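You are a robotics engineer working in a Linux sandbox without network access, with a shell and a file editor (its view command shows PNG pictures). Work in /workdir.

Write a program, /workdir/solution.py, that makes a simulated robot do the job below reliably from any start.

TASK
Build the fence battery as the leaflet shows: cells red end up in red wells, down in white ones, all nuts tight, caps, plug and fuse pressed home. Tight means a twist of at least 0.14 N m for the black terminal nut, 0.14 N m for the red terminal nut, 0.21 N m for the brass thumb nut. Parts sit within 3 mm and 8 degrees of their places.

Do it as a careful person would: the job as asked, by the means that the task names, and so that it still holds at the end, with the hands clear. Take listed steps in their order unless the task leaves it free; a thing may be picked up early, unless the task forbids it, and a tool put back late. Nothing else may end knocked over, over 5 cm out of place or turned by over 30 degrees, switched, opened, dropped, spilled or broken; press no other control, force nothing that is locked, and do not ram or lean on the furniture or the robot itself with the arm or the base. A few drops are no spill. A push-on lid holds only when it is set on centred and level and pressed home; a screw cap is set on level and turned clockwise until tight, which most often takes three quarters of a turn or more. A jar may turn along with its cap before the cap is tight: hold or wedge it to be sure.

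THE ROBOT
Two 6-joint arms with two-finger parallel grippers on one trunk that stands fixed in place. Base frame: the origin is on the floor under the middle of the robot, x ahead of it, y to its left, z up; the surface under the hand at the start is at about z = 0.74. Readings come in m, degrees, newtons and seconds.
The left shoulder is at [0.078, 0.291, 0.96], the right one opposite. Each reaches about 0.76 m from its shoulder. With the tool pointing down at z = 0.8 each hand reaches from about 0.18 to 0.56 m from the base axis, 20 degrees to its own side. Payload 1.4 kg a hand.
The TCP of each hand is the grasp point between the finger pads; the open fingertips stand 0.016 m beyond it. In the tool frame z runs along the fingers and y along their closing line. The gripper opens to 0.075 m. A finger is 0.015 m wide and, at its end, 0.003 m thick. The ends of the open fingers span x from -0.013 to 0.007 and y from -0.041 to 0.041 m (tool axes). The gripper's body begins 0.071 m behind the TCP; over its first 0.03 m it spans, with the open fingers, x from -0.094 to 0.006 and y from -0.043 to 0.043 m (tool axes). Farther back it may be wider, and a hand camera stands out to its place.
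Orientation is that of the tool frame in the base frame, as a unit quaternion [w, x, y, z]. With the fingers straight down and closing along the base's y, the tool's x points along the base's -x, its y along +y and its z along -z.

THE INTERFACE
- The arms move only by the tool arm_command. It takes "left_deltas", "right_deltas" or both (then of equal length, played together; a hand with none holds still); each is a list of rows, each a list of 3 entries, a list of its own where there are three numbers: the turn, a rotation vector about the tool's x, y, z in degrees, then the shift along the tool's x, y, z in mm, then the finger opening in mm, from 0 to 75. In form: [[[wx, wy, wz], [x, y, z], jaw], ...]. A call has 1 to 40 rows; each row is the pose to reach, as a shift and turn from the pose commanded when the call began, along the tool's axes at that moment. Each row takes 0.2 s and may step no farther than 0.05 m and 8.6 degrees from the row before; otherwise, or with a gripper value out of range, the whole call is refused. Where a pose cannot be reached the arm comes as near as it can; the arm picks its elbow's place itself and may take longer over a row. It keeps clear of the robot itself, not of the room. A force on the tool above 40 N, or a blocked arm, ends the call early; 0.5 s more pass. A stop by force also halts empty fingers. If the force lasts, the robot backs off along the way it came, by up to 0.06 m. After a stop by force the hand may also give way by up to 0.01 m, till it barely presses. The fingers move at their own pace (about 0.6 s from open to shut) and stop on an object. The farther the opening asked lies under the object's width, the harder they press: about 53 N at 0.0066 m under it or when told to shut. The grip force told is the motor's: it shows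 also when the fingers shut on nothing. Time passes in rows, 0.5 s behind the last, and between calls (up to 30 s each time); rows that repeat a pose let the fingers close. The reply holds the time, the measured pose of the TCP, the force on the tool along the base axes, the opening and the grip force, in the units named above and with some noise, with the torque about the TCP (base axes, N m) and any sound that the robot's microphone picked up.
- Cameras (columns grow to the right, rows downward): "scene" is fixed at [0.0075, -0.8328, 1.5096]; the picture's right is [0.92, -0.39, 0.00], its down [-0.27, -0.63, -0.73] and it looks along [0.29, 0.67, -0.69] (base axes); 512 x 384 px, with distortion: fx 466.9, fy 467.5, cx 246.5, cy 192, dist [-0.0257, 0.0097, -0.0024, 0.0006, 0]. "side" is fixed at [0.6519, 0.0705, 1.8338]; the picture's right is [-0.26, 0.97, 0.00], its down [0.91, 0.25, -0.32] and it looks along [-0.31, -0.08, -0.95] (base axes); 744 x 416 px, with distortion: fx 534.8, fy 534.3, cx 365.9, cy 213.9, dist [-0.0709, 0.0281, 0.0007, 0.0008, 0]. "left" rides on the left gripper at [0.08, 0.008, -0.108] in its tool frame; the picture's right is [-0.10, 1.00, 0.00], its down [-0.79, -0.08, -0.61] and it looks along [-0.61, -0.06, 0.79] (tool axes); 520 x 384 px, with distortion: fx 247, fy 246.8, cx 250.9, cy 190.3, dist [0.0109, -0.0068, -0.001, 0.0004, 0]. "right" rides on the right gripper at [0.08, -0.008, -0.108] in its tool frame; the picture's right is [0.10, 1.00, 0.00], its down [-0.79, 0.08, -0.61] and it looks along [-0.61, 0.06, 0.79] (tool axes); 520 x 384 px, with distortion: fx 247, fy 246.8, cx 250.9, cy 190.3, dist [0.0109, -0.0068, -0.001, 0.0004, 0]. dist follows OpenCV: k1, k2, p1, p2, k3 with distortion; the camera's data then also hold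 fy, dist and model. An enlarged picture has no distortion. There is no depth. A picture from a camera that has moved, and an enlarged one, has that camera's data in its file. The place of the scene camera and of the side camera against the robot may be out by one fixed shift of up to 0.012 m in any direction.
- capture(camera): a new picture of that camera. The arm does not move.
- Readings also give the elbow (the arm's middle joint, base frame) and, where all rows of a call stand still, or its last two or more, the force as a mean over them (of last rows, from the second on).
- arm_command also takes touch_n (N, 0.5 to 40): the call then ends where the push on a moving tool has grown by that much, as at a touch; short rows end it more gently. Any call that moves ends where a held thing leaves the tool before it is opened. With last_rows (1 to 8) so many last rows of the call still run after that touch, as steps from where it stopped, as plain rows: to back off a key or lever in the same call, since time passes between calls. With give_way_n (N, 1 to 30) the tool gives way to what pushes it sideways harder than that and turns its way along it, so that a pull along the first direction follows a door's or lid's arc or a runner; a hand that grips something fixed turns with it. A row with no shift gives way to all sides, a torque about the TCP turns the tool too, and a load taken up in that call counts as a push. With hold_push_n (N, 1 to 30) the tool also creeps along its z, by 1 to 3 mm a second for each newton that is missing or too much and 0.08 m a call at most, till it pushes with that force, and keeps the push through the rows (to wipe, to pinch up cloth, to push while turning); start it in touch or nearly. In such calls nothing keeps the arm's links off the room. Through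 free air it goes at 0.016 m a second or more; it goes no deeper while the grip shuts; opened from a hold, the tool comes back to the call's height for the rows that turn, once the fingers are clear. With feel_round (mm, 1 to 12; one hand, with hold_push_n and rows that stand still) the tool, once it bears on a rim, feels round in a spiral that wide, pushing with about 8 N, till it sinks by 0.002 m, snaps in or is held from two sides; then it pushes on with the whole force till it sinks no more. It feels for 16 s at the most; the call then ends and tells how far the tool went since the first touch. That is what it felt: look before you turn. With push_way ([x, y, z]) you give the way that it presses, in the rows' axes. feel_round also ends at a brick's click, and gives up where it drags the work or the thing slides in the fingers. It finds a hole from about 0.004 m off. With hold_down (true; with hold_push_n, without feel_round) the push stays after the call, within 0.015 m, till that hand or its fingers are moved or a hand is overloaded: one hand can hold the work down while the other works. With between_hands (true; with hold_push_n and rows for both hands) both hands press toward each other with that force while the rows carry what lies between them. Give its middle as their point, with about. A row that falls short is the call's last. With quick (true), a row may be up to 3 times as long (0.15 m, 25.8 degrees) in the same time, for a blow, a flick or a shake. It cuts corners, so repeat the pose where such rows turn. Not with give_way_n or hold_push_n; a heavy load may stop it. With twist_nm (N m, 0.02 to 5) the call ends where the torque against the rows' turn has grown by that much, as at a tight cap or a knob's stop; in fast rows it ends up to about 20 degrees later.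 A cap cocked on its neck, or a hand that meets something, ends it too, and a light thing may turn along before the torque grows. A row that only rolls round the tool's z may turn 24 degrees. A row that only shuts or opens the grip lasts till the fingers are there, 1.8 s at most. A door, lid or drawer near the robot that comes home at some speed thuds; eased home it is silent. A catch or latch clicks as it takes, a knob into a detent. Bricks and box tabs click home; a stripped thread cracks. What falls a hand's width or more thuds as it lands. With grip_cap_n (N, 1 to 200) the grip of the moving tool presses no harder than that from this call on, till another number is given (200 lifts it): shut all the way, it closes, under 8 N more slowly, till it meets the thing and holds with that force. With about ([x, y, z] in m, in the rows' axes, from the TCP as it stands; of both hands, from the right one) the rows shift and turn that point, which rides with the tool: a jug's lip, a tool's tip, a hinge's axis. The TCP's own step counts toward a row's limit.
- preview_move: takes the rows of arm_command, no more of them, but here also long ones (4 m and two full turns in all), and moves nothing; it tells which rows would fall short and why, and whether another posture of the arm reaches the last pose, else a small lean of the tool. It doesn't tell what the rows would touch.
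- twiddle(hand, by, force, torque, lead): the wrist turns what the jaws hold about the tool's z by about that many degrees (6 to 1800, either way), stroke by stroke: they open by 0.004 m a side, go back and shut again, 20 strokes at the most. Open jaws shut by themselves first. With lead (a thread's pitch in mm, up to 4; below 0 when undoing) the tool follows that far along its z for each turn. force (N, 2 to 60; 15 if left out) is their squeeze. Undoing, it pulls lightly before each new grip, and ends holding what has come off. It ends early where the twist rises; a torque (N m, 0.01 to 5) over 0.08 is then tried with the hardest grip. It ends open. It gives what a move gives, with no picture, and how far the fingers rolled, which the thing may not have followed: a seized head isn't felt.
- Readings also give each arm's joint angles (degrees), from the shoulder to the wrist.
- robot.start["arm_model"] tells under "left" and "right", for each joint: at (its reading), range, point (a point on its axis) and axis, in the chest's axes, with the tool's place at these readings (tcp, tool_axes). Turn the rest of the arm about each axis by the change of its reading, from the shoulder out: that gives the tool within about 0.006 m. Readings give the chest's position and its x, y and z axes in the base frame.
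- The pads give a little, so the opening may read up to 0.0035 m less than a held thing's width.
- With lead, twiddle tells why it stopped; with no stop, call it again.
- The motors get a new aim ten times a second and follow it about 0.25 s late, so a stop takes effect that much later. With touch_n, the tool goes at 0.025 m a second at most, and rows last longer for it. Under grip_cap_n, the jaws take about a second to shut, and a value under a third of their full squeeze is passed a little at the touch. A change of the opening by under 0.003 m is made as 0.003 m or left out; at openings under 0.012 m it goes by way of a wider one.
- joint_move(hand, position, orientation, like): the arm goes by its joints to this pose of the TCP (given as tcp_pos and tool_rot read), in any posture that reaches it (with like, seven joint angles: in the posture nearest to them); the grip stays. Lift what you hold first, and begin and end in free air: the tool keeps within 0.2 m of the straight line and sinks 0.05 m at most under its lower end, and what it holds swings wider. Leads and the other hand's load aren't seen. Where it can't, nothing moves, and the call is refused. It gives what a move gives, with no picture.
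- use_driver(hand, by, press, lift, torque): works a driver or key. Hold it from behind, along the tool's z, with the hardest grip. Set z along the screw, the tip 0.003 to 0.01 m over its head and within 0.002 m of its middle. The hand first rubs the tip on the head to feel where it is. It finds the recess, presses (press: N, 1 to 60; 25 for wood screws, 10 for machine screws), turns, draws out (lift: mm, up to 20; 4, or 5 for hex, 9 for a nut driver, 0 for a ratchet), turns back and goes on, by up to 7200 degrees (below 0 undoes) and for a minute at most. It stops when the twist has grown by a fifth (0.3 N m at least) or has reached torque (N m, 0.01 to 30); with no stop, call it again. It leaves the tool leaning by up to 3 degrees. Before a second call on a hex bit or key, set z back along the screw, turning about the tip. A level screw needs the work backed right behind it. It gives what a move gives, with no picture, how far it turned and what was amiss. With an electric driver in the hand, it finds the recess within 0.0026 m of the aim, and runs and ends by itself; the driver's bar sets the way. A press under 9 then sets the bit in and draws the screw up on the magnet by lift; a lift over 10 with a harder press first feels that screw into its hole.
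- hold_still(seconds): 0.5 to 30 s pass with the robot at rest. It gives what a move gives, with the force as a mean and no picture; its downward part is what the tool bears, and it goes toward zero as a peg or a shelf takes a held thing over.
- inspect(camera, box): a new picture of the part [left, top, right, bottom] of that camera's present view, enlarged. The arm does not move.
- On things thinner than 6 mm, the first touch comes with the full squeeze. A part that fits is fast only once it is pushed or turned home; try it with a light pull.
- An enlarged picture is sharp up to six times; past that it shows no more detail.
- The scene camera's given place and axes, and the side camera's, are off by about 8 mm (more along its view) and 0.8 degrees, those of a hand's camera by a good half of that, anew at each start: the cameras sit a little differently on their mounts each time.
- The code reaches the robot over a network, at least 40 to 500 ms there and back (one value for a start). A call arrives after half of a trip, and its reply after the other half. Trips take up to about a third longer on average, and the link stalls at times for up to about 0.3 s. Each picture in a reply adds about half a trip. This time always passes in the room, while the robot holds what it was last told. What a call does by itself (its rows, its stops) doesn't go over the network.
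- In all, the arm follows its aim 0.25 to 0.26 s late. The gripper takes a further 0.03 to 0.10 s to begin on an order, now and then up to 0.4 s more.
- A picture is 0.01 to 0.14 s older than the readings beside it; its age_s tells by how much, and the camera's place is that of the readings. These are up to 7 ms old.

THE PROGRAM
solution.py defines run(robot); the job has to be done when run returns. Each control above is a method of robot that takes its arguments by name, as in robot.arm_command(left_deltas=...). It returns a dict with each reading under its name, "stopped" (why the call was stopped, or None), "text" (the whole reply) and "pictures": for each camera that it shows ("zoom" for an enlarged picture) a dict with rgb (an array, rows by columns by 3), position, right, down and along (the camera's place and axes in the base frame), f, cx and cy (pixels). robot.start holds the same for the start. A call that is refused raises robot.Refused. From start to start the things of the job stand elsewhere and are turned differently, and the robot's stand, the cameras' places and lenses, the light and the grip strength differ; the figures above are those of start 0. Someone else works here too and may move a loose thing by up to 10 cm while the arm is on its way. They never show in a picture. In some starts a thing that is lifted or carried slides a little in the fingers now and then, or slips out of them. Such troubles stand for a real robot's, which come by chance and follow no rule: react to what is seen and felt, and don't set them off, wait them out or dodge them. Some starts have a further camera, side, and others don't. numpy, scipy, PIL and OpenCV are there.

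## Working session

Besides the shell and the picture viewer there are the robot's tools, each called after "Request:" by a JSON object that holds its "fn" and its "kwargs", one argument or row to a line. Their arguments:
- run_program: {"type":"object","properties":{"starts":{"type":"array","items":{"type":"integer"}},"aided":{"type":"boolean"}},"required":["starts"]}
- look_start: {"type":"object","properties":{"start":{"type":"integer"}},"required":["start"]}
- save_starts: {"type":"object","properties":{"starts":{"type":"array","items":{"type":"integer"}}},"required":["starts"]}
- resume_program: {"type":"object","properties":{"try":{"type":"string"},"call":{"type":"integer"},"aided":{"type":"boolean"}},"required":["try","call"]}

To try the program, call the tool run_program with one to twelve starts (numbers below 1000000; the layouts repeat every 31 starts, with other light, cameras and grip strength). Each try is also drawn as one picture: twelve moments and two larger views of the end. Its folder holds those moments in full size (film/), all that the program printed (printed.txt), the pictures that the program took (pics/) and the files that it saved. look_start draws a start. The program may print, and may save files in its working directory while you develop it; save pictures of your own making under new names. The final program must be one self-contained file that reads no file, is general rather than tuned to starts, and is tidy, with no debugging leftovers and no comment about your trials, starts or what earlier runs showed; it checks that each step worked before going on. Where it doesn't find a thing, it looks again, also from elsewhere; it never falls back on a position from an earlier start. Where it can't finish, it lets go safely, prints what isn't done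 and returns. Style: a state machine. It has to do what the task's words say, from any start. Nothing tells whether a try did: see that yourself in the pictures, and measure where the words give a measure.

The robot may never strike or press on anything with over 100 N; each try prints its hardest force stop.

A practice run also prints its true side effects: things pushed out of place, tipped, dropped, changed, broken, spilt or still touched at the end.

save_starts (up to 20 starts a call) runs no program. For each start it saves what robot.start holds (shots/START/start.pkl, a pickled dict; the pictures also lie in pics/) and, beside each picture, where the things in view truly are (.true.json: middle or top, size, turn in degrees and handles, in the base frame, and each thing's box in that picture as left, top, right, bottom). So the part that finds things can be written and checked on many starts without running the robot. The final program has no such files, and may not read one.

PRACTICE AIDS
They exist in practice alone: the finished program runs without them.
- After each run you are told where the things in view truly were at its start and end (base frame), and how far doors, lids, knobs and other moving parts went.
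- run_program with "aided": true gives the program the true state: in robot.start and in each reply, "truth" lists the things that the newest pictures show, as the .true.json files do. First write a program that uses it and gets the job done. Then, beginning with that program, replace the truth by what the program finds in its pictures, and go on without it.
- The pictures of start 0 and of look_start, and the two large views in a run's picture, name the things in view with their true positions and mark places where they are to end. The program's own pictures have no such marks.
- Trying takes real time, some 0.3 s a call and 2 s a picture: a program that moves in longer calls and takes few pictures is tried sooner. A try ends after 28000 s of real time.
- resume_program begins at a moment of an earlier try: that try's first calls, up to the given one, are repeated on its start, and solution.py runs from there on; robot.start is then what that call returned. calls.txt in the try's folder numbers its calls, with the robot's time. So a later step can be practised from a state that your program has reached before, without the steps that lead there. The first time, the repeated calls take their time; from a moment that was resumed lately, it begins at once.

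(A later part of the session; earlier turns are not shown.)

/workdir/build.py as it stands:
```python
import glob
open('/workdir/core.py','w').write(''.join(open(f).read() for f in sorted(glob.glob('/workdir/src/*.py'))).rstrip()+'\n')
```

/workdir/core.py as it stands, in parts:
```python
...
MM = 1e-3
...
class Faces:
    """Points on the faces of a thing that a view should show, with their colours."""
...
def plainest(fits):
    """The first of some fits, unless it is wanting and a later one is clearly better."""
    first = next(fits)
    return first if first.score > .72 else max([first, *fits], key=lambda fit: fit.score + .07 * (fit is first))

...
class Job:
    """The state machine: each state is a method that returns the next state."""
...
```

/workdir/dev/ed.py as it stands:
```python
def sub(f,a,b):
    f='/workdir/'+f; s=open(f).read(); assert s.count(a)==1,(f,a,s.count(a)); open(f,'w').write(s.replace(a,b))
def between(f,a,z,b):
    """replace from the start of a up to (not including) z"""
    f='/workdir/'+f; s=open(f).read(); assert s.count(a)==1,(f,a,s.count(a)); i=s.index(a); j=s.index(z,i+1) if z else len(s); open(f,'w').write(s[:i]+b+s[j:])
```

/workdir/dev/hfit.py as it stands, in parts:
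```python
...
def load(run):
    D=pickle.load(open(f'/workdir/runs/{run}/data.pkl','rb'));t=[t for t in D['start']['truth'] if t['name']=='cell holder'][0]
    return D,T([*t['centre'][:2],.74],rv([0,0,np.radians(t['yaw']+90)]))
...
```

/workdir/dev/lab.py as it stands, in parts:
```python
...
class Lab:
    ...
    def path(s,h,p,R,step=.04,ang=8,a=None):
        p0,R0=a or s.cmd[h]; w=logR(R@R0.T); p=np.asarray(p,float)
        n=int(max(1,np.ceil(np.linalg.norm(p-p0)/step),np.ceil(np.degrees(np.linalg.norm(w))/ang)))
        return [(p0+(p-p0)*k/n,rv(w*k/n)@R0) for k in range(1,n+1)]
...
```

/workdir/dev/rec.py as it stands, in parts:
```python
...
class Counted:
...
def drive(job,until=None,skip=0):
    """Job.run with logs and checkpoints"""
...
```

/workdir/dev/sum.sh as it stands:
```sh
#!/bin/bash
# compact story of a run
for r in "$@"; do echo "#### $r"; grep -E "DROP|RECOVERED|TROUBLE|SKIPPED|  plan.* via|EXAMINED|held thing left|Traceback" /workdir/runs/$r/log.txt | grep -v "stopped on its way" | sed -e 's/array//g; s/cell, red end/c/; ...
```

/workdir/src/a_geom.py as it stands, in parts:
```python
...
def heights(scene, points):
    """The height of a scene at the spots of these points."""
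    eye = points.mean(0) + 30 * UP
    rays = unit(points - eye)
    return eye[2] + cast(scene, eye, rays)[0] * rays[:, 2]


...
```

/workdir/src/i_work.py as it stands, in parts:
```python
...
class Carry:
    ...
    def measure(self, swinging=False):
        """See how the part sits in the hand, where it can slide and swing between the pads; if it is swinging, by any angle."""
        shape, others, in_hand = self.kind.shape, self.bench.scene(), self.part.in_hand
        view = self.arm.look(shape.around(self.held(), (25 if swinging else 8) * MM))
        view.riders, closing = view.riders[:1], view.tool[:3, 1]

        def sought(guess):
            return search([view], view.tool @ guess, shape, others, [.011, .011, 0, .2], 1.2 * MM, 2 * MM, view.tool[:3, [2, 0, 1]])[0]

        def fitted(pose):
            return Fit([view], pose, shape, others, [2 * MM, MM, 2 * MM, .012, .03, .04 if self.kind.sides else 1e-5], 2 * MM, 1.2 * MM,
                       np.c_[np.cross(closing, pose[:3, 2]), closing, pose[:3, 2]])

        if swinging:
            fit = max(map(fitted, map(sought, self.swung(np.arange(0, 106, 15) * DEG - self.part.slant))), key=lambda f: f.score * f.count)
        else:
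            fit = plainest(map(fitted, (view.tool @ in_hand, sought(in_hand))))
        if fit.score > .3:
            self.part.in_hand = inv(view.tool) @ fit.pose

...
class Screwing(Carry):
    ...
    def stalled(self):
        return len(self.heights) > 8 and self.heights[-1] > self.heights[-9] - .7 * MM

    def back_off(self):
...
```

```bash
cd /workdir/dev; python3 - <<'E'
from ed import *
sub('src/i_work.py','''        else:
            fit = plainest(map(fitted, (view.tool @ in_hand, sought(in_hand))))
''','''        elif Faces(view, view.tool @ in_hand, shape, others).shown > .45:
            fit = plainest(map(fitted, (view.tool @ in_hand, sought(in_hand))))
        else:
            fit = fitted(view.tool @ in_hand)
''')
sub('src/i_work.py','''        return len(self.heights) > 8 and self.heights[-1] > self.heights[-9] - .7 * MM
''','''        strokes = max(8, round(4 * np.pi / self.move.sweep))
        return len(self.heights) > strokes and self.heights[-1] > self.heights[-1 - strokes] - .7 * MM
''')
E
cd ..; python3 build.py; cat src/h_plan.py
```

```text
# ---------------------------------------------------------------- choosing grips

HEADINGS = np.arange(36) * 10 * DEG
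TILTS = np.arange(0, 46, 5) * DEG
ROLLS = np.arange(-30, 31, 10) * DEG


def grip_pose(heading, tilt, height):
    """The tool's pose in the frame of a part when the pads meet its axis at that height."""
    rot = pointing(heading, tilt)
    return frame(np.multiply.outer(height, UP) - rot @ [2 * MM, 0, .012], rot)


def grips_for(kind, pose):
    """The ways to hold a part that rests at this pose, the width held and what speaks against each.

    The grips in one row differ only by a turn about the part's axis."""
    if 45 * DEG < lean_of(pose) < 140 * DEG:
        rolls = np.array([0, 90]) * DEG if kind.sides else ROLLS
        waist, tilt, side, roll = (g.reshape(-1, len(rolls)) for g in np.meshgrid(kind.waists, np.arange(-40, 46, 5) * DEG, [1, -1], rolls, indexing='ij'))
        grips = grip_pose((1 - side) * np.pi / 2 + roll, tilt + side * np.pi / 2, waist)
        depth = apply(grips, FINGERTIP + np.outer([-5, 7], [MM, 0, 0]))[..., 0].max(-1)
        grips[..., 0, 3] -= np.maximum(0, depth + 1.2 * MM - kind.shape.corners[:, 0].max()) * (roll == 0)
        return grips, kind.widths + 0 * tilt, .5 * np.abs(tilt) + 3 * np.abs(roll) * (not kind.sides) + 40 * np.abs(waist - kind.waists[0])
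    hold, tilt, heading = (g.reshape(-1, len(HEADINGS)) for g in np.meshgrid(kind.holds, TILTS, HEADINGS, indexing='ij'))
    grips = grip_pose(heading, tilt, hold + .004 * np.cos(tilt) + .005 * np.sin(tilt))
    if lean_of(pose) > 90 * DEG:
        grips = frame(kind.height * UP, DOWNWARD) @ grips
    quarter = np.arange(len(HEADINGS)) % 18
    widths = kind.widths if np.isscalar(kind.widths) else np.select([quarter == 0, quarter == 9], kind.widths, 0)
    return grips, widths + 0 * tilt, 70 * np.abs(hold - kind.holds[0]) + .9 * np.abs(tilt - 10 * DEG) ** 1.5 + 6 * np.maximum(0, tilt - 25 * DEG)


def pose_costs(arm, relief, tools, widths, gaps, lift, push=0.):
    """What speaks against each tool pose (infinite: impossible), and the opening that suits it best."""
    spare = np.minimum(arm.spare(tools, push), arm.spare(raised(tools, lift)))
    cost, jaw, widths = np.full(spare.shape, np.inf), np.zeros(spare.shape), widths + np.zeros(spare.shape)
    penalty = [[-MM, 0, 1.5 * MM, 3 * MM, 5 * MM, 8 * MM, 12 * MM], [1e3, 7, 3, 1.3, .5, .15, 0]]
    for width in np.unique(widths[(widths > 0) & (spare > 0)]):
        able = (spare > 0) & (widths == width)
        shut = relief.room(apply(tools[able], hand_points(width)))
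        options = np.array([np.interp(np.minimum(shut, relief.room(apply(tools[able], hand_points(min(75, width + 2 * g))))), *penalty)
                            + np.interp(g, [3, 5, 7, 10], [2, .7, .25, 0]) for g in gaps])
        cost[able] = np.where(options.min(0) < 100, options.min(0), np.inf) + 1.5 * np.maximum(0, 1 - spare[able] / (20 * DEG)) ** 2
        jaw[able] = np.minimum(75, width + 2 * np.array(gaps)[options.argmin(0)])
    aside = wrap(np.arctan2(-tools[..., 0, 1], tools[..., 1, 1]) - arm.bearing(tools[..., :3, 3]))
    return cost + 1.5 * arm.dislike(tools) + .15 * aside ** 2, jaw


class Pickup:
    """The best ways for an arm to pick up a part that rests at a pose."""

    def __init__(self, arm, relief, kind, pose):
        grips, widths, extra = grips_for(kind, pose)
        cost, jaw = pose_costs(arm, relief, pose @ grips, widths, (5, 7, 10), .025)
        cost += extra
        best = np.isfinite(cost) & (cost.argsort(1).argsort(1) < (10 if kind.sides else 1))
        self.arm, self.relief, self.kind = arm, relief, kind
        self.grips, self.widths, self.costs, self.jaws = grips[best], widths[best], cost[best], jaw[best]


class Move:
    """The best way to bring a part from a pickup to one of several poses, each with its extra cost."""

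    def __init__(self, pickup, targets, lift, extra=0., push=0.):
        self.arm, self.pickup, self.cost, self.final, self.swing = pickup.arm, pickup, np.inf, False, False
        if not len(pickup.grips):
            return
        cost, jaw = pose_costs(self.arm, pickup.relief, targets @ pickup.grips[:, None], pickup.widths[:, None], (3, 5, 7), lift, push)
        total = cost + extra + pickup.costs[:, None]
        i, k = np.unravel_index(total.argmin(), total.shape)
        self.cost, self.target, self.release_to = total[i, k], targets[k], jaw[i, k]
        self.grip, self.width, self.open_to = pickup.grips[i], pickup.widths[i], pickup.jaws[i]


class Turning:
    """The best way for an arm to turn a nut down to its seat: a grip, and the angle it can sweep clockwise from there."""

    final = True

    def __init__(self, arm, relief, kind, seat):
        grips, _, extra = grips_for(kind, seat)
        cost = pose_costs(arm, relief, seat @ grips, kind.widths, (7,), .025)[0] + .5 * extra
        worst = np.maximum.accumulate([np.roll(cost, k, 1) for k in range(20)])[3:]
        total = worst + 6 / HEADINGS[3:20, None, None]
        n, *best = np.unravel_index(total.argmin(), total.shape)
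        self.arm, self.cost, self.sweep, self.target = arm, total.min(), HEADINGS[3 + n], seat
        self.grip, self.width, self.open_to = grips[tuple(best)], kind.widths, kind.widths + 14


def ways_round(kind, pose):
    """The poses in which a part takes the same place."""
    return pose @ level([0, 0, 0], np.arange(kind.sides) * 2 * np.pi / kind.sides if kind.sides else HEADINGS)


def cheapest(moves):
    return min(moves, key=lambda move: move.cost)


def to_seat(bench, pickup, step, resting=None):
    """The best move to a seat; a part that is already resting in its mouth keeps its way round."""
    targets = ways_round(step.kind, bench.holder @ step.seat)
    turning = 0. if resting is None else 5 * np.abs(wrap(yaw_of(targets) - yaw_of(resting)))
    move = Move(pickup, targets, step.mouth + .025, turning, step.push)
    move.final = True
    return move


def to_stand(bench, pickup, slant=np.inf):
    """The best move that brings the blades of a fallen fuse, held so that the camera sees them, aslant against its stand."""
    foot, grips = frame([FUSE_STAND.size[0], 0, 0], about(1, min(slant, 45 * DEG))), pickup.grips
    pickup = copy(pickup)
    pickup.costs = np.where((np.abs(grips[:, 1, 1]) > .9) & (grips[:, 2, 0] < 0), pickup.costs + 1.5 * np.arccos(-grips[:, 2, 2]), np.inf)
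    move = Move(pickup, ways_round(FUSE, bench.fuse_stand()) @ foot, .03)
    move.swing = True
    return move


def pickups_of(bench, part, *absent):
    return [Pickup(arm, bench.relief(arm, part, *absent), part.kind, part.pose) for arm in bench.arms]


def plan_fitting(bench, part, step, entered, *absent):
    """The next move that brings a part to its seat: straight there, onto its foot, or to a free spot for the other arm."""
    kind, pickups, fallen = part.kind, pickups_of(bench, part, *absent), lean_of(part.pose) > 45 * DEG
    moves = [to_seat(bench, pickup, step, part.pose if entered else None) for pickup in pickups]
    if fallen:
        moves = [to_stand(bench, pickup) for pickup in pickups if kind is FUSE]
    elif cheapest(moves).cost < (100 if entered or kind is FUSE else 3.5):
        return cheapest(moves)
    spots = bench.free_spots(part)
    far = {arm: arm.reach(spots) for arm in bench.arms}
    for pickup, other in zip(pickups, pickups[::-1]):
        order = np.abs(far[pickup.arm] - .36) + .3 * norm(spots - part.middle, axis=1) if fallen else np.maximum(*far.values())
        for spot in spread_out(spots[np.argsort(order)], 3):
            move = Move(pickup, *righted(kind, spot, pickup.arm)) if fallen else stood(pickup, spot)
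            if np.isfinite(move.cost) and not fallen:
                move.cost += 1.5 + to_seat(bench, Pickup(other.arm, other.relief, kind, move.target), step).cost
            moves.append(move)
    return cheapest(moves or [stood(pickups[0], part.pose[:3, 3])])


def stood(pickup, spot):
    return Move(pickup, level(spot, HEADINGS[::3] if pickup.kind.sides else HEADINGS), .02)


def plan_clearing(bench, part, step, cost):
    """A neighbour that hems a part in and the move that takes it aside; None if no such move makes fitting it cost less."""
    near = [p for p in bench.parts if p is not part and p.pose is not None and not p.fitted and p.kind is not FUSE
            and lean_of(p.pose) < 45 * DEG and norm(p.middle - part.middle) < .11]
    if not near or plan_fitting(bench, part, step, False, *near).cost >= cost - 2:
        return None

    def hindrance(other):
        return min(pickup.costs.min(initial=20) for pickup in pickups_of(bench, part, other)) + 20 * norm(other.middle - part.middle)

    for other in sorted(near, key=hindrance):
        spots = bench.free_spots(other)
        spots = spots[norm(spots - part.middle, axis=1) > .12]
        spots = spread_out(spots[np.argsort(np.maximum(bench.left.reach(spots), bench.right.reach(spots)))], 5)
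        moves = [stood(pickup, spot) for pickup in pickups_of(bench, other) for spot in spots]
        if moves and cheapest(moves).cost < 10:
            return other, cheapest(moves)
    return None


def plan_onward(bench, part, step, move, origin):
    """The next move of a held part: to the seat of the step if one is given, else to a free spot, else back to its origin."""
    pickup = copy(move.pickup)
    pickup.relief, pickup.grips = bench.relief(move.arm), inv(part.in_hand)[None]
    pickup.widths, pickup.jaws, pickup.costs = np.array([[move.width], [move.open_to], [0]])
    slant, moves = abs(part.slant), [to_seat(bench, pickup, step)] if step else []
    if part.kind is FUSE:
        moves = (moves + [Move(pickup, ways_round(FUSE, bench.fuse_stand()), .035)]) * int(slant < 33 * DEG) + [to_stand(bench, pickup, slant)]
    for onward in moves:
        if onward.cost < np.inf:
            return onward
    spots = bench.free_spots(part)
    spots = spread_out(spots[np.argsort(norm(spots - move.arm.tool()[:3, 3], axis=1))], 8)
    targets = np.concatenate([origin[None]] + [level(spot, HEADINGS[::3]) for spot in spots])
    aside = Move(pickup, targets, .02, 5. * (np.arange(len(targets)) == 0))
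    if aside.cost == np.inf:
        aside.target, aside.release_to = origin, move.open_to
    return aside


def plan_turning(bench, part, step):
    best = cheapest([Turning(arm, bench.relief(arm, part), part.kind, bench.holder @ step.seat) for arm in bench.arms])
    if best.cost == np.inf:
        raise Trouble(f'no arm can turn the {part.kind.name}')
    return best


def righted(kind, spot, arm):
    """Where a fallen part may go: on its foot, if need be leaning a little, or else to lie more handily.

    A fuse cannot stand; from its narrow edge it is tipped so far that it comes to lie flat."""
    most = np.arctan2(kind.shape.solids[0].size.min(), kind.height / 2) * .55
    poses, extra = [], []
    for lean in np.array([-1, -.5, 0, .5, 1]) * min(most, 20 * DEG) if kind is not FUSE else ():
        poses += list(level(spot + UP * kind.shape.solids[0].size.max() * abs(np.sin(lean)), HEADINGS[::2]) @ frame(rot=about(1, lean)))
        extra += [1.5 * abs(lean) / most] * len(HEADINGS[::2])
    for side, lean, roll in product((90, -90), (90, 102), (0, 180, -60) if kind is FUSE else HEADINGS / DEG):
        poses.append(level(spot, arm.bearing(spot) + side * DEG) @ kind.rest(lean, roll))
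        extra.append(9 + (lean > 90))
    return np.array(poses), .02, np.array(extra)


def spread_out(spots, count):
    chosen = []
    for spot in spots:
        if len(chosen) < count and all(norm(spot - other) > .04 for other in chosen):
            chosen.append(spot)
    return chosen
```

```bash
cd /workdir; cp -r src bak/052; cat > solution.py <<'E'
import sys; sys.path[:0]=['/workdir/dev']
from rec import *
def run(robot): drive(Job(Counted(robot)),skip=5)
E
cd dev && python3 -c "import rec" && rm -f log.txt; sed -n '/^def drive/,/^def /p' rec.py
```

```text
def drive(job,until=None,skip=0):
    """Job.run with logs and checkpoints"""
    try:
        while job.state:
            log('==',job.state.__name__,job.todo[0].kind.name if job.todo else '','call',job.bench.left.robot.n,'t %.0f cpu %.0f'%(G['t'],time.process_time())); save(job)
            if until and until(job): break
            try: job.state=job.state()
            except (Trouble,job.refused) as e:
                log('TROUBLE',e); job.state=job.troubled(e)
                if skip and job.troubles>=skip and job.todo and len(job.bench.trays)==2:
                    job.give_up(); log('SKIPPED',job.todo.pop(0).kind.name); retire(job); job.part=job.carry=None; job.troubles=job.detours=0; job.state=job.choose
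    except Exception: log(traceback.format_exc()); print('CRASH',traceback.format_exc()[-300:])
    finally: dump(job.bench)
def retire(job):
```

Request:
{"fn": "run_program", "kwargs": {
  "starts": [71,80,65,64,85,62,77,75]
}}

```text
start 71: the program ran to its end; ended at 2596 s after 1241 calls; force stops 0; side effects: none; picture: runs/052_start71/film.png
truly, at the start (base frame, m): cell holder middle [0.421, -0.069, 0.806], turned -89.0 degrees; lithium cell middle [0.493, 0.124, 0.784], turned -90.0 degrees; lithium cell middle [0.428, 0.124, 0.784], turned 90.0 degrees; lithium cell middle [0.493, 0.186, 0.784], turned -90.0 degrees; lithium cell middle [0.428, 0.186, 0.784], turned 90.0 degrees; lithium cell middle [0.493, 0.248, 0.784], turned -90.0 degrees; lithium cell middle [0.428, 0.248, 0.784], turned 90.0 degrees; lithium cell middle [0.493, 0.31, 0.784], turned -90.0 degrees; lithium cell middle [0.428, 0.31, 0.784], turned 90.0 degrees; copper link plate middle [0.382, -0.31, 0.757], turned -88.0 degrees; copper link plate middle [0.387, -0.43, 0.757], turned -88.0 degrees; clear terminal guard middle [0.479, -0.366, 0.769], turned -88.0 degrees; black terminal nut middle [0.274, 0.331, 0.759], turned -143.0 degrees; red terminal nut middle [0.343, 0.248, 0.759], turned -90.0 degrees; brass thumb nut middle [0.273, -0.283, 0.756], turned -33.0 degrees; white stud cap middle [0.282, -0.522, 0.749], turned -178.0 degrees
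truly, at the end (base frame, m): cell holder middle [0.421, -0.069, 0.806], turned -89.0 degrees; lithium cell middle [0.47, 0.008, 0.791], turned -55.0 degrees; lithium cell middle [0.47, -0.04, 0.791], turned 65.0 degrees; lithium cell middle [0.471, -0.096, 0.791], turned -166.0 degrees; lithium cell middle [0.472, -0.143, 0.791], turned 55.0 degrees; lithium cell middle [0.422, 0.007, 0.791], turned -125.0 degrees; lithium cell middle [0.423, -0.144, 0.791], turned 96.0 degrees; lithium cell middle [0.423, -0.096, 0.791], turned -136.0 degrees; lithium cell middle [0.422, -0.041, 0.791], turned -45.0 degrees; copper link plate middle [0.446, -0.016, 0.834], turned -89.0 degrees; copper link plate middle [0.447, -0.12, 0.834], turned -89.0 degrees; clear terminal guard middle [0.447, -0.068, 0.868], turned -90.0 degrees; black terminal nut middle [0.357, 0.028, 0.807], turned 153.0 degrees; red terminal nut middle [0.36, -0.168, 0.807], turned -115.0 degrees; brass thumb nut middle [0.446, -0.016, 0.849], turned -96.0 degrees; white stud cap middle [0.448, -0.12, 0.87], turned -2.0 degrees
Trouble: the white cap is not where it was seen

start 80: the program ran to its end; ended at 2815 s after 1256 calls; force stops 0; side effects: none; picture: runs/052_start80/film.png
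truly, at the start (base frame, m): cell holder middle [0.5, -0.127, 0.806], turned -92.0 degrees; lithium cell middle [0.593, 0.074, 0.784], turned -90.0 degrees; lithium cell middle [0.528, 0.074, 0.784], turned 90.0 degrees; lithium cell middle [0.593, 0.136, 0.784], turned -90.0 degrees; lithium cell middle [0.528, 0.136, 0.784], turned 90.0 degrees; lithium cell middle [0.593, 0.198, 0.784], turned -90.0 degrees; lithium cell middle [0.528, 0.198, 0.784], turned 90.0 degrees; lithium cell middle [0.593, 0.26, 0.784], turned -90.0 degrees; lithium cell middle [0.528, 0.26, 0.784], turned 90.0 degrees; copper link plate middle [0.497, -0.361, 0.757], turned -90.0 degrees; copper link plate middle [0.497, -0.481, 0.757], turned -90.0 degrees; clear terminal guard middle [0.592, -0.421, 0.769], turned -90.0 degrees; black terminal nut middle [0.374, 0.302, 0.759], turned 165.0 degrees; red terminal nut middle [0.443, 0.198, 0.759], turned -90.0 degrees; brass thumb nut middle [0.38, -0.322, 0.756], turned 169.0 degrees; white stud cap middle [0.381, -0.549, 0.758], turned -20.0 degrees
truly, at the end (base frame, m): cell holder middle [0.5, -0.127, 0.806], turned -92.0 degrees; lithium cell middle [0.553, -0.054, 0.791], turned -124.0 degrees; lithium cell middle [0.551, -0.101, 0.791], turned -4.0 degrees; lithium cell middle [0.549, -0.157, 0.791], turned -134.0 degrees; lithium cell middle [0.547, -0.206, 0.791], turned 137.0 degrees; lithium cell middle [0.505, -0.051, 0.791], turned -123.0 degrees; lithium cell middle [0.503, -0.099, 0.791], turned 97.0 degrees; lithium cell middle [0.501, -0.155, 0.791], turned -124.0 degrees; lithium cell middle [0.499, -0.203, 0.791], turned 47.0 degrees; copper link plate middle [0.528, -0.077, 0.834], turned -2.0 degrees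; copper link plate middle [0.524, -0.181, 0.834], turned -3.0 degrees; clear terminal guard middle [0.526, -0.127, 0.868], turned -94.0 degrees; black terminal nut middle [0.442, -0.027, 0.807], turned 142.0 degrees; red terminal nut middle [0.434, -0.223, 0.807], turned -158.0 degrees; brass thumb nut middle [0.528, -0.076, 0.849], turned 152.0 degrees; white stud cap middle [0.524, -0.18, 0.87], turned 22.0 degrees
Trouble: the fingers did not get round the cell, red end up
Trouble: the fingers did not close on the plug as they should

start 65: the program ran to its end; ended at 3083 s after 1462 calls; force stops 0; side effects: none; picture: runs/052_start65/film.png
truly, at the start (base frame, m): cell holder middle [0.499, -0.034, 0.806], turned -91.0 degrees; lithium cell middle [0.646, 0.172, 0.784], turned -91.0 degrees; lithium cell middle [0.581, 0.173, 0.784], turned 89.0 degrees; lithium cell middle [0.647, 0.234, 0.784], turned -91.0 degrees; lithium cell middle [0.582, 0.235, 0.784], turned 89.0 degrees; lithium cell middle [0.649, 0.295, 0.784], turned -91.0 degrees; lithium cell middle [0.584, 0.297, 0.784], turned 89.0 degrees; lithium cell middle [0.65, 0.357, 0.784], turned -91.0 degrees; lithium cell middle [0.585, 0.359, 0.784], turned 89.0 degrees; copper link plate middle [0.543, -0.27, 0.757], turned -90.0 degrees; copper link plate middle [0.543, -0.39, 0.757], turned -90.0 degrees; clear terminal guard middle [0.638, -0.33, 0.769], turned -90.0 degrees; black terminal nut middle [0.469, 0.37, 0.759], turned -123.0 degrees; red terminal nut middle [0.499, 0.299, 0.759], turned -91.0 degrees; brass thumb nut middle [0.463, -0.234, 0.756], turned -90.0 degrees; white stud cap middle [0.464, -0.393, 0.758], turned 75.0 degrees
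truly, at the end (base frame, m): cell holder middle [0.499, -0.034, 0.806], turned -91.0 degrees; lithium cell middle [0.551, 0.042, 0.791], turned -173.0 degrees; lithium cell middle [0.55, -0.006, 0.791], turned 47.0 degrees; lithium cell middle [0.548, -0.063, 0.791], turned -163.0 degrees; lithium cell middle [0.548, -0.11, 0.791], turned 1.0 degrees; lithium cell middle [0.503, 0.042, 0.791], turned 8.0 degrees; lithium cell middle [0.502, -0.006, 0.791], turned 116.0 degrees; lithium cell middle [0.5, -0.062, 0.791], turned -123.0 degrees; lithium cell middle [0.5, -0.11, 0.791], turned 37.0 degrees; copper link plate middle [0.526, 0.018, 0.834], turned -88.0 degrees; copper link plate middle [0.524, -0.087, 0.834], turned -91.0 degrees; clear terminal guard middle [0.525, -0.034, 0.868], turned -92.0 degrees; black terminal nut middle [0.439, 0.065, 0.807], turned -145.0 degrees; red terminal nut middle [0.435, -0.131, 0.807], turned -133.0 degrees; brass thumb nut middle [0.526, 0.018, 0.849], turned -128.0 degrees; white stud cap middle [0.526, 0.018, 0.87], turned 151.0 degrees
Trouble: the left arm was stopped on its way
Trouble: the left arm was stopped on its way
Trouble: the cell, red end down left the fingers
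Trouble: the red terminal nut is not where it was seen

start 64: the program ran to its end; ended at 2940 s after 1411 calls; force stops 1, the hardest at 40 N; side effects: none; picture: runs/052_start64/film.png
truly, at the start (base frame, m): cell holder middle [0.534, -0.084, 0.806], turned -91.0 degrees; lithium cell middle [0.637, 0.122, 0.784], turned -91.0 degrees; lithium cell middle [0.572, 0.123, 0.784], turned 89.0 degrees; lithium cell middle [0.638, 0.184, 0.784], turned -91.0 degrees; lithium cell middle [0.573, 0.185, 0.784], turned 89.0 degrees; lithium cell middle [0.639, 0.246, 0.784], turned -91.0 degrees; lithium cell middle [0.574, 0.247, 0.784], turned 89.0 degrees; lithium cell middle [0.64, 0.308, 0.784], turned -91.0 degrees; lithium cell middle [0.576, 0.309, 0.784], turned 89.0 degrees; copper link plate middle [0.548, -0.338, 0.757], turned -88.0 degrees; copper link plate middle [0.552, -0.458, 0.757], turned -88.0 degrees; clear terminal guard middle [0.687, -0.441, 0.768], turned 72.0 degrees; black terminal nut middle [0.491, 0.311, 0.759], turned -91.0 degrees; red terminal nut middle [0.489, 0.249, 0.759], turned -91.0 degrees; brass thumb nut middle [0.452, -0.285, 0.756], turned 136.0 degrees; white stud cap middle [0.444, -0.457, 0.758], turned 129.0 degrees
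truly, at the end (base frame, m): cell holder middle [0.533, -0.083, 0.806], turned -91.0 degrees; lithium cell middle [0.584, -0.008, 0.791], turned -160.0 degrees; lithium cell middle [0.583, -0.056, 0.791], turned 58.0 degrees; lithium cell middle [0.583, -0.113, 0.791], turned -120.0 degrees; lithium cell middle [0.582, -0.16, 0.791], turned -21.0 degrees; lithium cell middle [0.536, -0.007, 0.791], turned -131.0 degrees; lithium cell middle [0.535, -0.055, 0.791], turned 99.0 degrees; lithium cell middle [0.535, -0.111, 0.791], turned -132.0 degrees; lithium cell middle [0.535, -0.159, 0.791], turned 48.0 degrees; copper link plate middle [0.56, -0.032, 0.834], turned -91.0 degrees; copper link plate middle [0.558, -0.136, 0.834], turned -89.0 degrees; clear terminal guard middle [0.559, -0.083, 0.868], turned 88.0 degrees; black terminal nut middle [0.473, 0.015, 0.807], turned -101.0 degrees; red terminal nut middle [0.47, -0.181, 0.807], turned -130.0 degrees; brass thumb nut middle [0.56, -0.032, 0.849], turned 71.0 degrees; white stud cap middle [0.56, -0.032, 0.87], turned 176.0 degrees
Trouble: the brass thumb nut left the fingers

start 85: the program ran to its end; ended at 2632 s after 1275 calls; force stops 0; side effects: none; picture: runs/052_start85/film.png
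truly, at the start (base frame, m): cell holder middle [0.5, -0.12, 0.806], turned -87.0 degrees; lithium cell middle [0.646, 0.075, 0.784], turned -90.0 degrees; lithium cell middle [0.581, 0.075, 0.784], turned 90.0 degrees; lithium cell middle [0.646, 0.137, 0.784], turned -90.0 degrees; lithium cell middle [0.581, 0.137, 0.784], turned 90.0 degrees; lithium cell middle [0.645, 0.199, 0.784], turned -90.0 degrees; lithium cell middle [0.58, 0.199, 0.784], turned 90.0 degrees; lithium cell middle [0.645, 0.261, 0.784], turned -90.0 degrees; lithium cell middle [0.58, 0.261, 0.784], turned 90.0 degrees; copper link plate middle [0.542, -0.32, 0.757], turned 98.0 degrees; copper link plate middle [0.547, -0.564, 0.757], turned 85.0 degrees; clear terminal guard middle [0.652, -0.424, 0.769], turned -88.0 degrees; black terminal nut middle [0.401, 0.28, 0.759], turned -22.0 degrees; red terminal nut middle [0.495, 0.198, 0.759], turned -90.0 degrees; brass thumb nut middle [0.439, -0.315, 0.756], turned -110.0 degrees; white stud cap middle [0.441, -0.484, 0.758], turned 123.0 degrees
truly, at the end (base frame, m): cell holder middle [0.5, -0.12, 0.806], turned -87.0 degrees; lithium cell middle [0.545, -0.041, 0.791], turned -126.0 degrees; lithium cell middle [0.548, -0.089, 0.791], turned 64.0 degrees; lithium cell middle [0.551, -0.146, 0.791], turned -116.0 degrees; lithium cell middle [0.554, -0.193, 0.791], turned -16.0 degrees; lithium cell middle [0.497, -0.044, 0.791], turned -126.0 degrees; lithium cell middle [0.5, -0.092, 0.791], turned 84.0 degrees; lithium cell middle [0.503, -0.148, 0.791], turned -88.0 degrees; lithium cell middle [0.506, -0.196, 0.791], turned 55.0 degrees; copper link plate middle [0.522, -0.067, 0.834], turned 93.0 degrees; copper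 link plate middle [0.528, -0.171, 0.834], turned 94.0 degrees; clear terminal guard middle [0.525, -0.118, 0.868], turned -88.0 degrees; black terminal nut middle [0.432, -0.026, 0.807], turned -42.0 degrees; red terminal nut middle [0.443, -0.221, 0.807], turned -134.0 degrees; brass thumb nut middle [0.523, -0.067, 0.849], turned -121.0 degrees; white stud cap middle [0.528, -0.171, 0.87], turned 150.0 degrees
Trouble: the cell, red end up left the fingers

start 62: the program ran to its end; ended at 2670 s after 1150 calls; force stops 0; side effects: none; picture: runs/052_start62/film.png
truly, at the start (base frame, m): cell holder middle [0.402, -0.072, 0.806], turned -92.0 degrees; lithium cell middle [0.493, 0.124, 0.784], turned -90.0 degrees; lithium cell middle [0.428, 0.124, 0.784], turned 90.0 degrees; lithium cell middle [0.493, 0.186, 0.784], turned -90.0 degrees; lithium cell middle [0.428, 0.186, 0.784], turned 90.0 degrees; lithium cell middle [0.493, 0.248, 0.784], turned -90.0 degrees; lithium cell middle [0.428, 0.248, 0.784], turned 90.0 degrees; lithium cell middle [0.493, 0.31, 0.784], turned -90.0 degrees; lithium cell middle [0.428, 0.31, 0.784], turned 90.0 degrees; copper link plate middle [0.395, -0.313, 0.757], turned -87.0 degrees; copper link plate middle [0.37, -0.523, 0.755], turned -162.0 degrees; clear terminal guard middle [0.493, -0.368, 0.769], turned -87.0 degrees; black terminal nut middle [0.276, 0.323, 0.759], turned -156.0 degrees; red terminal nut middle [0.343, 0.248, 0.759], turned -90.0 degrees; brass thumb nut middle [0.306, -0.261, 0.756], turned 15.0 degrees; white stud cap middle [0.32, -0.404, 0.758], turned -87.0 degrees
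truly, at the end (base frame, m): cell holder middle [0.402, -0.072, 0.806], turned -92.0 degrees; lithium cell middle [0.455, 0.002, 0.791], turned -50.0 degrees; lithium cell middle [0.452, -0.045, 0.791], turned 61.0 degrees; lithium cell middle [0.45, -0.101, 0.791], turned -179.0 degrees; lithium cell middle [0.449, -0.149, 0.791], turned 50.0 degrees; lithium cell middle [0.407, 0.004, 0.791], turned -129.0 degrees; lithium cell middle [0.404, -0.044, 0.791], turned -35.0 degrees; lithium cell middle [0.403, -0.099, 0.791], turned -129.0 degrees; lithium cell middle [0.401, -0.147, 0.791], turned 90.0 degrees; copper link plate middle [0.429, -0.02, 0.834], turned -92.0 degrees; copper link plate middle [0.426, -0.124, 0.834], turned -93.0 degrees; clear terminal guard middle [0.428, -0.072, 0.868], turned -93.0 degrees; black terminal nut middle [0.343, 0.028, 0.807], turned 120.0 degrees; red terminal nut middle [0.336, -0.167, 0.807], turned -129.0 degrees; brass thumb nut middle [0.43, -0.021, 0.849], turned 39.0 degrees; white stud cap middle [0.43, -0.021, 0.87], turned 3.0 degrees

start 77: the program ran to its end; ended at 2524 s after 1143 calls; force stops 0; side effects: none; picture: runs/052_start77/film.png
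truly, at the start (base frame, m): cell holder middle [0.491, -0.192, 0.806], turned -91.0 degrees; lithium cell middle [0.582, 0.021, 0.784], turned -96.0 degrees; lithium cell middle [0.517, 0.028, 0.784], turned 84.0 degrees; lithium cell middle [0.588, 0.083, 0.784], turned -96.0 degrees; lithium cell middle [0.523, 0.089, 0.784], turned 84.0 degrees; lithium cell middle [0.594, 0.145, 0.784], turned -96.0 degrees; lithium cell middle [0.529, 0.151, 0.784], turned 84.0 degrees; lithium cell middle [0.6, 0.206, 0.784], turned -96.0 degrees; lithium cell middle [0.535, 0.213, 0.784], turned 84.0 degrees; copper link plate middle [0.483, -0.434, 0.757], turned -91.0 degrees; copper link plate middle [0.48, -0.554, 0.757], turned -91.0 degrees; clear terminal guard middle [0.587, -0.556, 0.768], turned -99.0 degrees; black terminal nut middle [0.451, 0.221, 0.759], turned -96.0 degrees; red terminal nut middle [0.445, 0.16, 0.759], turned -96.0 degrees; brass thumb nut middle [0.403, -0.396, 0.756], turned -91.0 degrees; white stud cap middle [0.384, -0.548, 0.758], turned 40.0 degrees
truly, at the end (base frame, m): cell holder middle [0.491, -0.192, 0.806], turned -91.0 degrees; lithium cell middle [0.543, -0.117, 0.791], turned -86.0 degrees; lithium cell middle [0.541, -0.165, 0.791], turned -5.0 degrees; lithium cell middle [0.54, -0.221, 0.791], turned -96.0 degrees; lithium cell middle [0.539, -0.268, 0.791], turned -7.0 degrees; lithium cell middle [0.494, -0.116, 0.791], turned -126.0 degrees; lithium cell middle [0.494, -0.164, 0.791], turned 84.0 degrees; lithium cell middle [0.492, -0.22, 0.791], turned 145.0 degrees; lithium cell middle [0.492, -0.267, 0.791], turned 44.0 degrees; copper link plate middle [0.518, -0.141, 0.834], turned -1.0 degrees; copper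 link plate middle [0.516, -0.245, 0.834], turned -1.0 degrees; clear terminal guard middle [0.517, -0.191, 0.868], turned -92.0 degrees; black terminal nut middle [0.431, -0.093, 0.807], turned -106.0 degrees; red terminal nut middle [0.427, -0.289, 0.807], turned -145.0 degrees; brass thumb nut middle [0.518, -0.14, 0.849], turned -45.0 degrees; white stud cap middle [0.518, -0.14, 0.87], turned 134.0 degrees

start 75: the program ran to its end; ended at 2480 s after 1188 calls; force stops 0; side effects: none; picture: runs/052_start75/film.png
truly, at the start (base frame, m): cell holder middle [0.341, -0.192, 0.806], turned -90.0 degrees; lithium cell middle [0.494, 0.013, 0.784], turned -89.0 degrees; lithium cell middle [0.429, 0.012, 0.784], turned 91.0 degrees; lithium cell middle [0.493, 0.075, 0.784], turned -89.0 degrees; lithium cell middle [0.428, 0.074, 0.784], turned 91.0 degrees; lithium cell middle [0.492, 0.137, 0.784], turned -89.0 degrees; lithium cell middle [0.427, 0.136, 0.784], turned 91.0 degrees; lithium cell middle [0.491, 0.199, 0.784], turned -89.0 degrees; lithium cell middle [0.426, 0.198, 0.784], turned 91.0 degrees; copper link plate middle [0.402, -0.429, 0.757], turned -90.0 degrees; copper link plate middle [0.439, -0.619, 0.757], turned 180.0 degrees; clear terminal guard middle [0.517, -0.45, 0.767], turned 96.0 degrees; black terminal nut middle [0.341, 0.197, 0.759], turned -89.0 degrees; red terminal nut middle [0.342, 0.135, 0.759], turned -89.0 degrees; brass thumb nut middle [0.285, -0.379, 0.756], turned -86.0 degrees; white stud cap middle [0.286, -0.584, 0.758], turned 60.0 degrees
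truly, at the end (base frame, m): cell holder middle [0.341, -0.192, 0.806], turned -90.0 degrees; lithium cell middle [0.391, -0.116, 0.791], turned -89.0 degrees; lithium cell middle [0.391, -0.164, 0.791], turned 1.0 degrees; lithium cell middle [0.392, -0.22, 0.791], turned -89.0 degrees; lithium cell middle [0.392, -0.267, 0.791], turned 1.0 degrees; lithium cell middle [0.343, -0.116, 0.791], turned -109.0 degrees; lithium cell middle [0.343, -0.163, 0.791], turned 81.0 degrees; lithium cell middle [0.344, -0.219, 0.791], turned -129.0 degrees; lithium cell middle [0.344, -0.268, 0.791], turned 90.0 degrees; copper link plate middle [0.367, -0.14, 0.834], turned 0.0 degrees; copper link plate middle [0.368, -0.243, 0.834], turned -89.0 degrees; clear terminal guard middle [0.367, -0.19, 0.868], turned 89.0 degrees; black terminal nut middle [0.279, -0.094, 0.807], turned -145.0 degrees; red terminal nut middle [0.28, -0.29, 0.807], turned -114.0 degrees; brass thumb nut middle [0.367, -0.14, 0.849], turned -92.0 degrees; white stud cap middle [0.368, -0.244, 0.87], turned 114.0 degrees
Trouble: the right arm was stopped on its way
```

```bash
cd /workdir; grep -n "PLATE\b\|PLATE =\|^GUARD\|^PLUG\|^FUSE\b\|^FUSE =" -A1 src/b_models.py | cut -c1-260; python3 - <<'E'
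import json
d=json.load(open('/workdir/start0/pics/000_side.true.json')) if __import__('os').path.exists('/workdir/start0/pics/000_side.true.json') else json.load(open(sorted(__import__('glob').glob('/workdir/shots/0/pics/*side.true.json'))[0]))
for t in (d if isinstance(d,list) else d.get('things',d)):
    if 'plate' in str(t) or 'guard' in str(t): print(t)
E
N=30 dev/sum.sh 052_start{71,80,65,64,85,62,77,75}
```

```text
97:PLATE = Kind('link plate', Shape(Hull(np.vstack(SHEET), 'copper', SHEET_EDGES), Prism(13.05, 2, 16, 'black', hole=(6.25, 6.25), edges='tsbh')),
98-             26, (2.5, 4.5), 4, 1.2)
--
101:GUARD = Kind('guard', Shape(Prism((44, 100), 0, 4, 'glass', edges='t'), Prism((26, 7.5), 4, 24, 'black', edges='tsb'),
102-                            *(Prism(4.9, 0, 4.1, 'wood', (0, y), edges='t') for y in (52, -52))), (16, 52), (6,), 2, 1., perch=7)
--
105:FUSE = Kind('fuse', Shape(Prism((3.95, 14.4), 12, 32.7, 'orange', edges='tsb'), *(Prism((.4, 3.8), 0, 12, 'glass', (0, y), edges='sb') for y in (6.7, -6.7))),
106-            (28.8, 8), (15, 18), 2, lies=(22, 27), props=(35, 65, 115, 180, (35, -90), (60, -90), (90, -90)))
107:PLUG = Kind('plug', Shape(*lathe('brass', (6.8, 0), (8, 1.4), (8, 12.5)), *lathe('black', (12, 12.5), (12, 23.9)),
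108-                          *lathe('green', (11, 23.9), (9.95, 28.7), (7.05, 33.3), (2, 34.6))), 24, (14, 16),
--
110:LEFT_KINDS, RIGHT_KINDS = (CELL_DOWN, CELL_UP, RED_NUT, BLACK_NUT, PLUG, FUSE), (GUARD, PLATE, THUMB_NUT, CAP)
111-
{'name': 'copper link plate', 'centre': [0.396, -0.312, 0.757], 'size': [0.074, 0.074, 0.016], 'yaw': -87.0, 'tilt': 0, 'foot_top_z': [0.749, 0.765], 'box': [207, 206, 248, 244]}
{'name': 'copper link plate', 'centre': [0.37, -0.523, 0.755], 'size': [0.074, 0.074, 0.016], 'yaw': -162.0, 'tilt': 9, 'foot_top_z': [0.739, 0.77], 'box': [126, 174, 160, 207]}
{'name': 'clear terminal guard', 'centre': [0.493, -0.368, 0.769], 'size': [0.2, 0.088, 0.024], 'yaw': -87.0, 'tilt': 0, 'foot_top_z': [0.757, 0.781], 'box': [134, 230, 238, 292]}
#### 052_start71
 EXAMINED [407. 246. 784.] lean 0 None
 EXAMINED [ 313. -538. 753.] lean 46 None
 plan white cap right via cost 1.8 tilt 3 head -86>60 hold 4.8
TROUBLE the white cap is not where it was seen
 EXAMINED [ 379. -434. 758.] lean 92 None
 EXAMINED [ 379. -434. 758.] lean 92 None
 plan white cap right via cost 2.2 tilt 32 head 63>-60 hold 8.7
#### 052_start80
TROUBLE the fingers did not get round the c up
 plan c up left via cost 2.2 tilt 25 head -20>-40 hold 53.0
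 plan c down left via cost 2.7 tilt 10 head -10>-40 hold 51.2
TROUBLE the fingers did not close on the plug as they should
#### 052_start65
 ! 189 352.6 stopped in row 4 (left hand): the held thing left the tool
 EXAMINED [624. 283. 775.] lean 104 None
 EXAMINED [630. 286. 772.] lean 103 None
 plan c down left via cost 0.3 tilt 15 head -20>-10 hold 51.8
 EXAMINED [626. 284. 775.] lean 104 None
 plan c up left via cost 3.4 tilt 44 head 29>120 hold 21.3
 ! 277 584.2 stopped in row 9 (left hand): the held thing left the tool
 EXAMINED [471. 244. 765.] lean 91 None
 EXAMINED [471. 245. 765.] lean 91 None
 plan c up left via cost 2.3 tilt 23 head -115>10 hold 54.5
 ! 433 921.9 stopped in row 7 (left hand): the held thing left the tool
TROUBLE the c down left the fingers
 EXAMINED [589. 238. 784.] lean 0 None
 plan c down left via cost 2.8 tilt 15 head 10>-20 hold 51.8
TROUBLE the red terminal nut is not where it was seen
#### 052_start64
 plan c up left via cost 3.3 tilt 30 head -10>-30 hold 53.5
 plan c down left via cost 4.0 tilt 15 head -10>-20 hold 51.8
 plan c down left via cost 2.7 tilt 15 head -0>-30 hold 51.8
 ! 501 979.0 stopped in row 8 (right hand): the held thing left the tool
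TROUBLE the brass thumb nut left the fingers
 EXAMINED [ 462. -289. 756.] lean 0 None
#### 052_start85
 plan c up left via cost 3.6 tilt 35 head -10>-30 hold 54.0
 ! 228 418.9 stopped in row 7 (left hand): the held thing left the tool
TROUBLE the c up left the fingers
 EXAMINED [641. 266. 784.] lean 1 None
 plan c down left via cost 2.5 tilt 25 head -20>-30 hold 53.0
 plan c down left via cost 2.7 tilt 20 head 0>-30 hold 52.4
#### 052_start62
 EXAMINED [219. 45. 752.] lean 89 None
 plan plug right via cost 2.6 tilt 40 head 92>-90 hold 13.9
#### 052_start77
 plan c up left via cost 2.4 tilt 20 head -10>-40 hold 52.4
 plan c down left via cost 2.6 tilt 9 head -10>-40 hold 51.2
 EXAMINED [304. -25. 752.] lean 91 None
 plan plug right via cost 2.9 tilt 23 head -54>50 hold 18.5
#### 052_start75
 ! 545 1127.7 stopped in row 7 (right hand): the held thing left the tool
 EXAMINED [ 290. -470. 756.] lean 0 None
```

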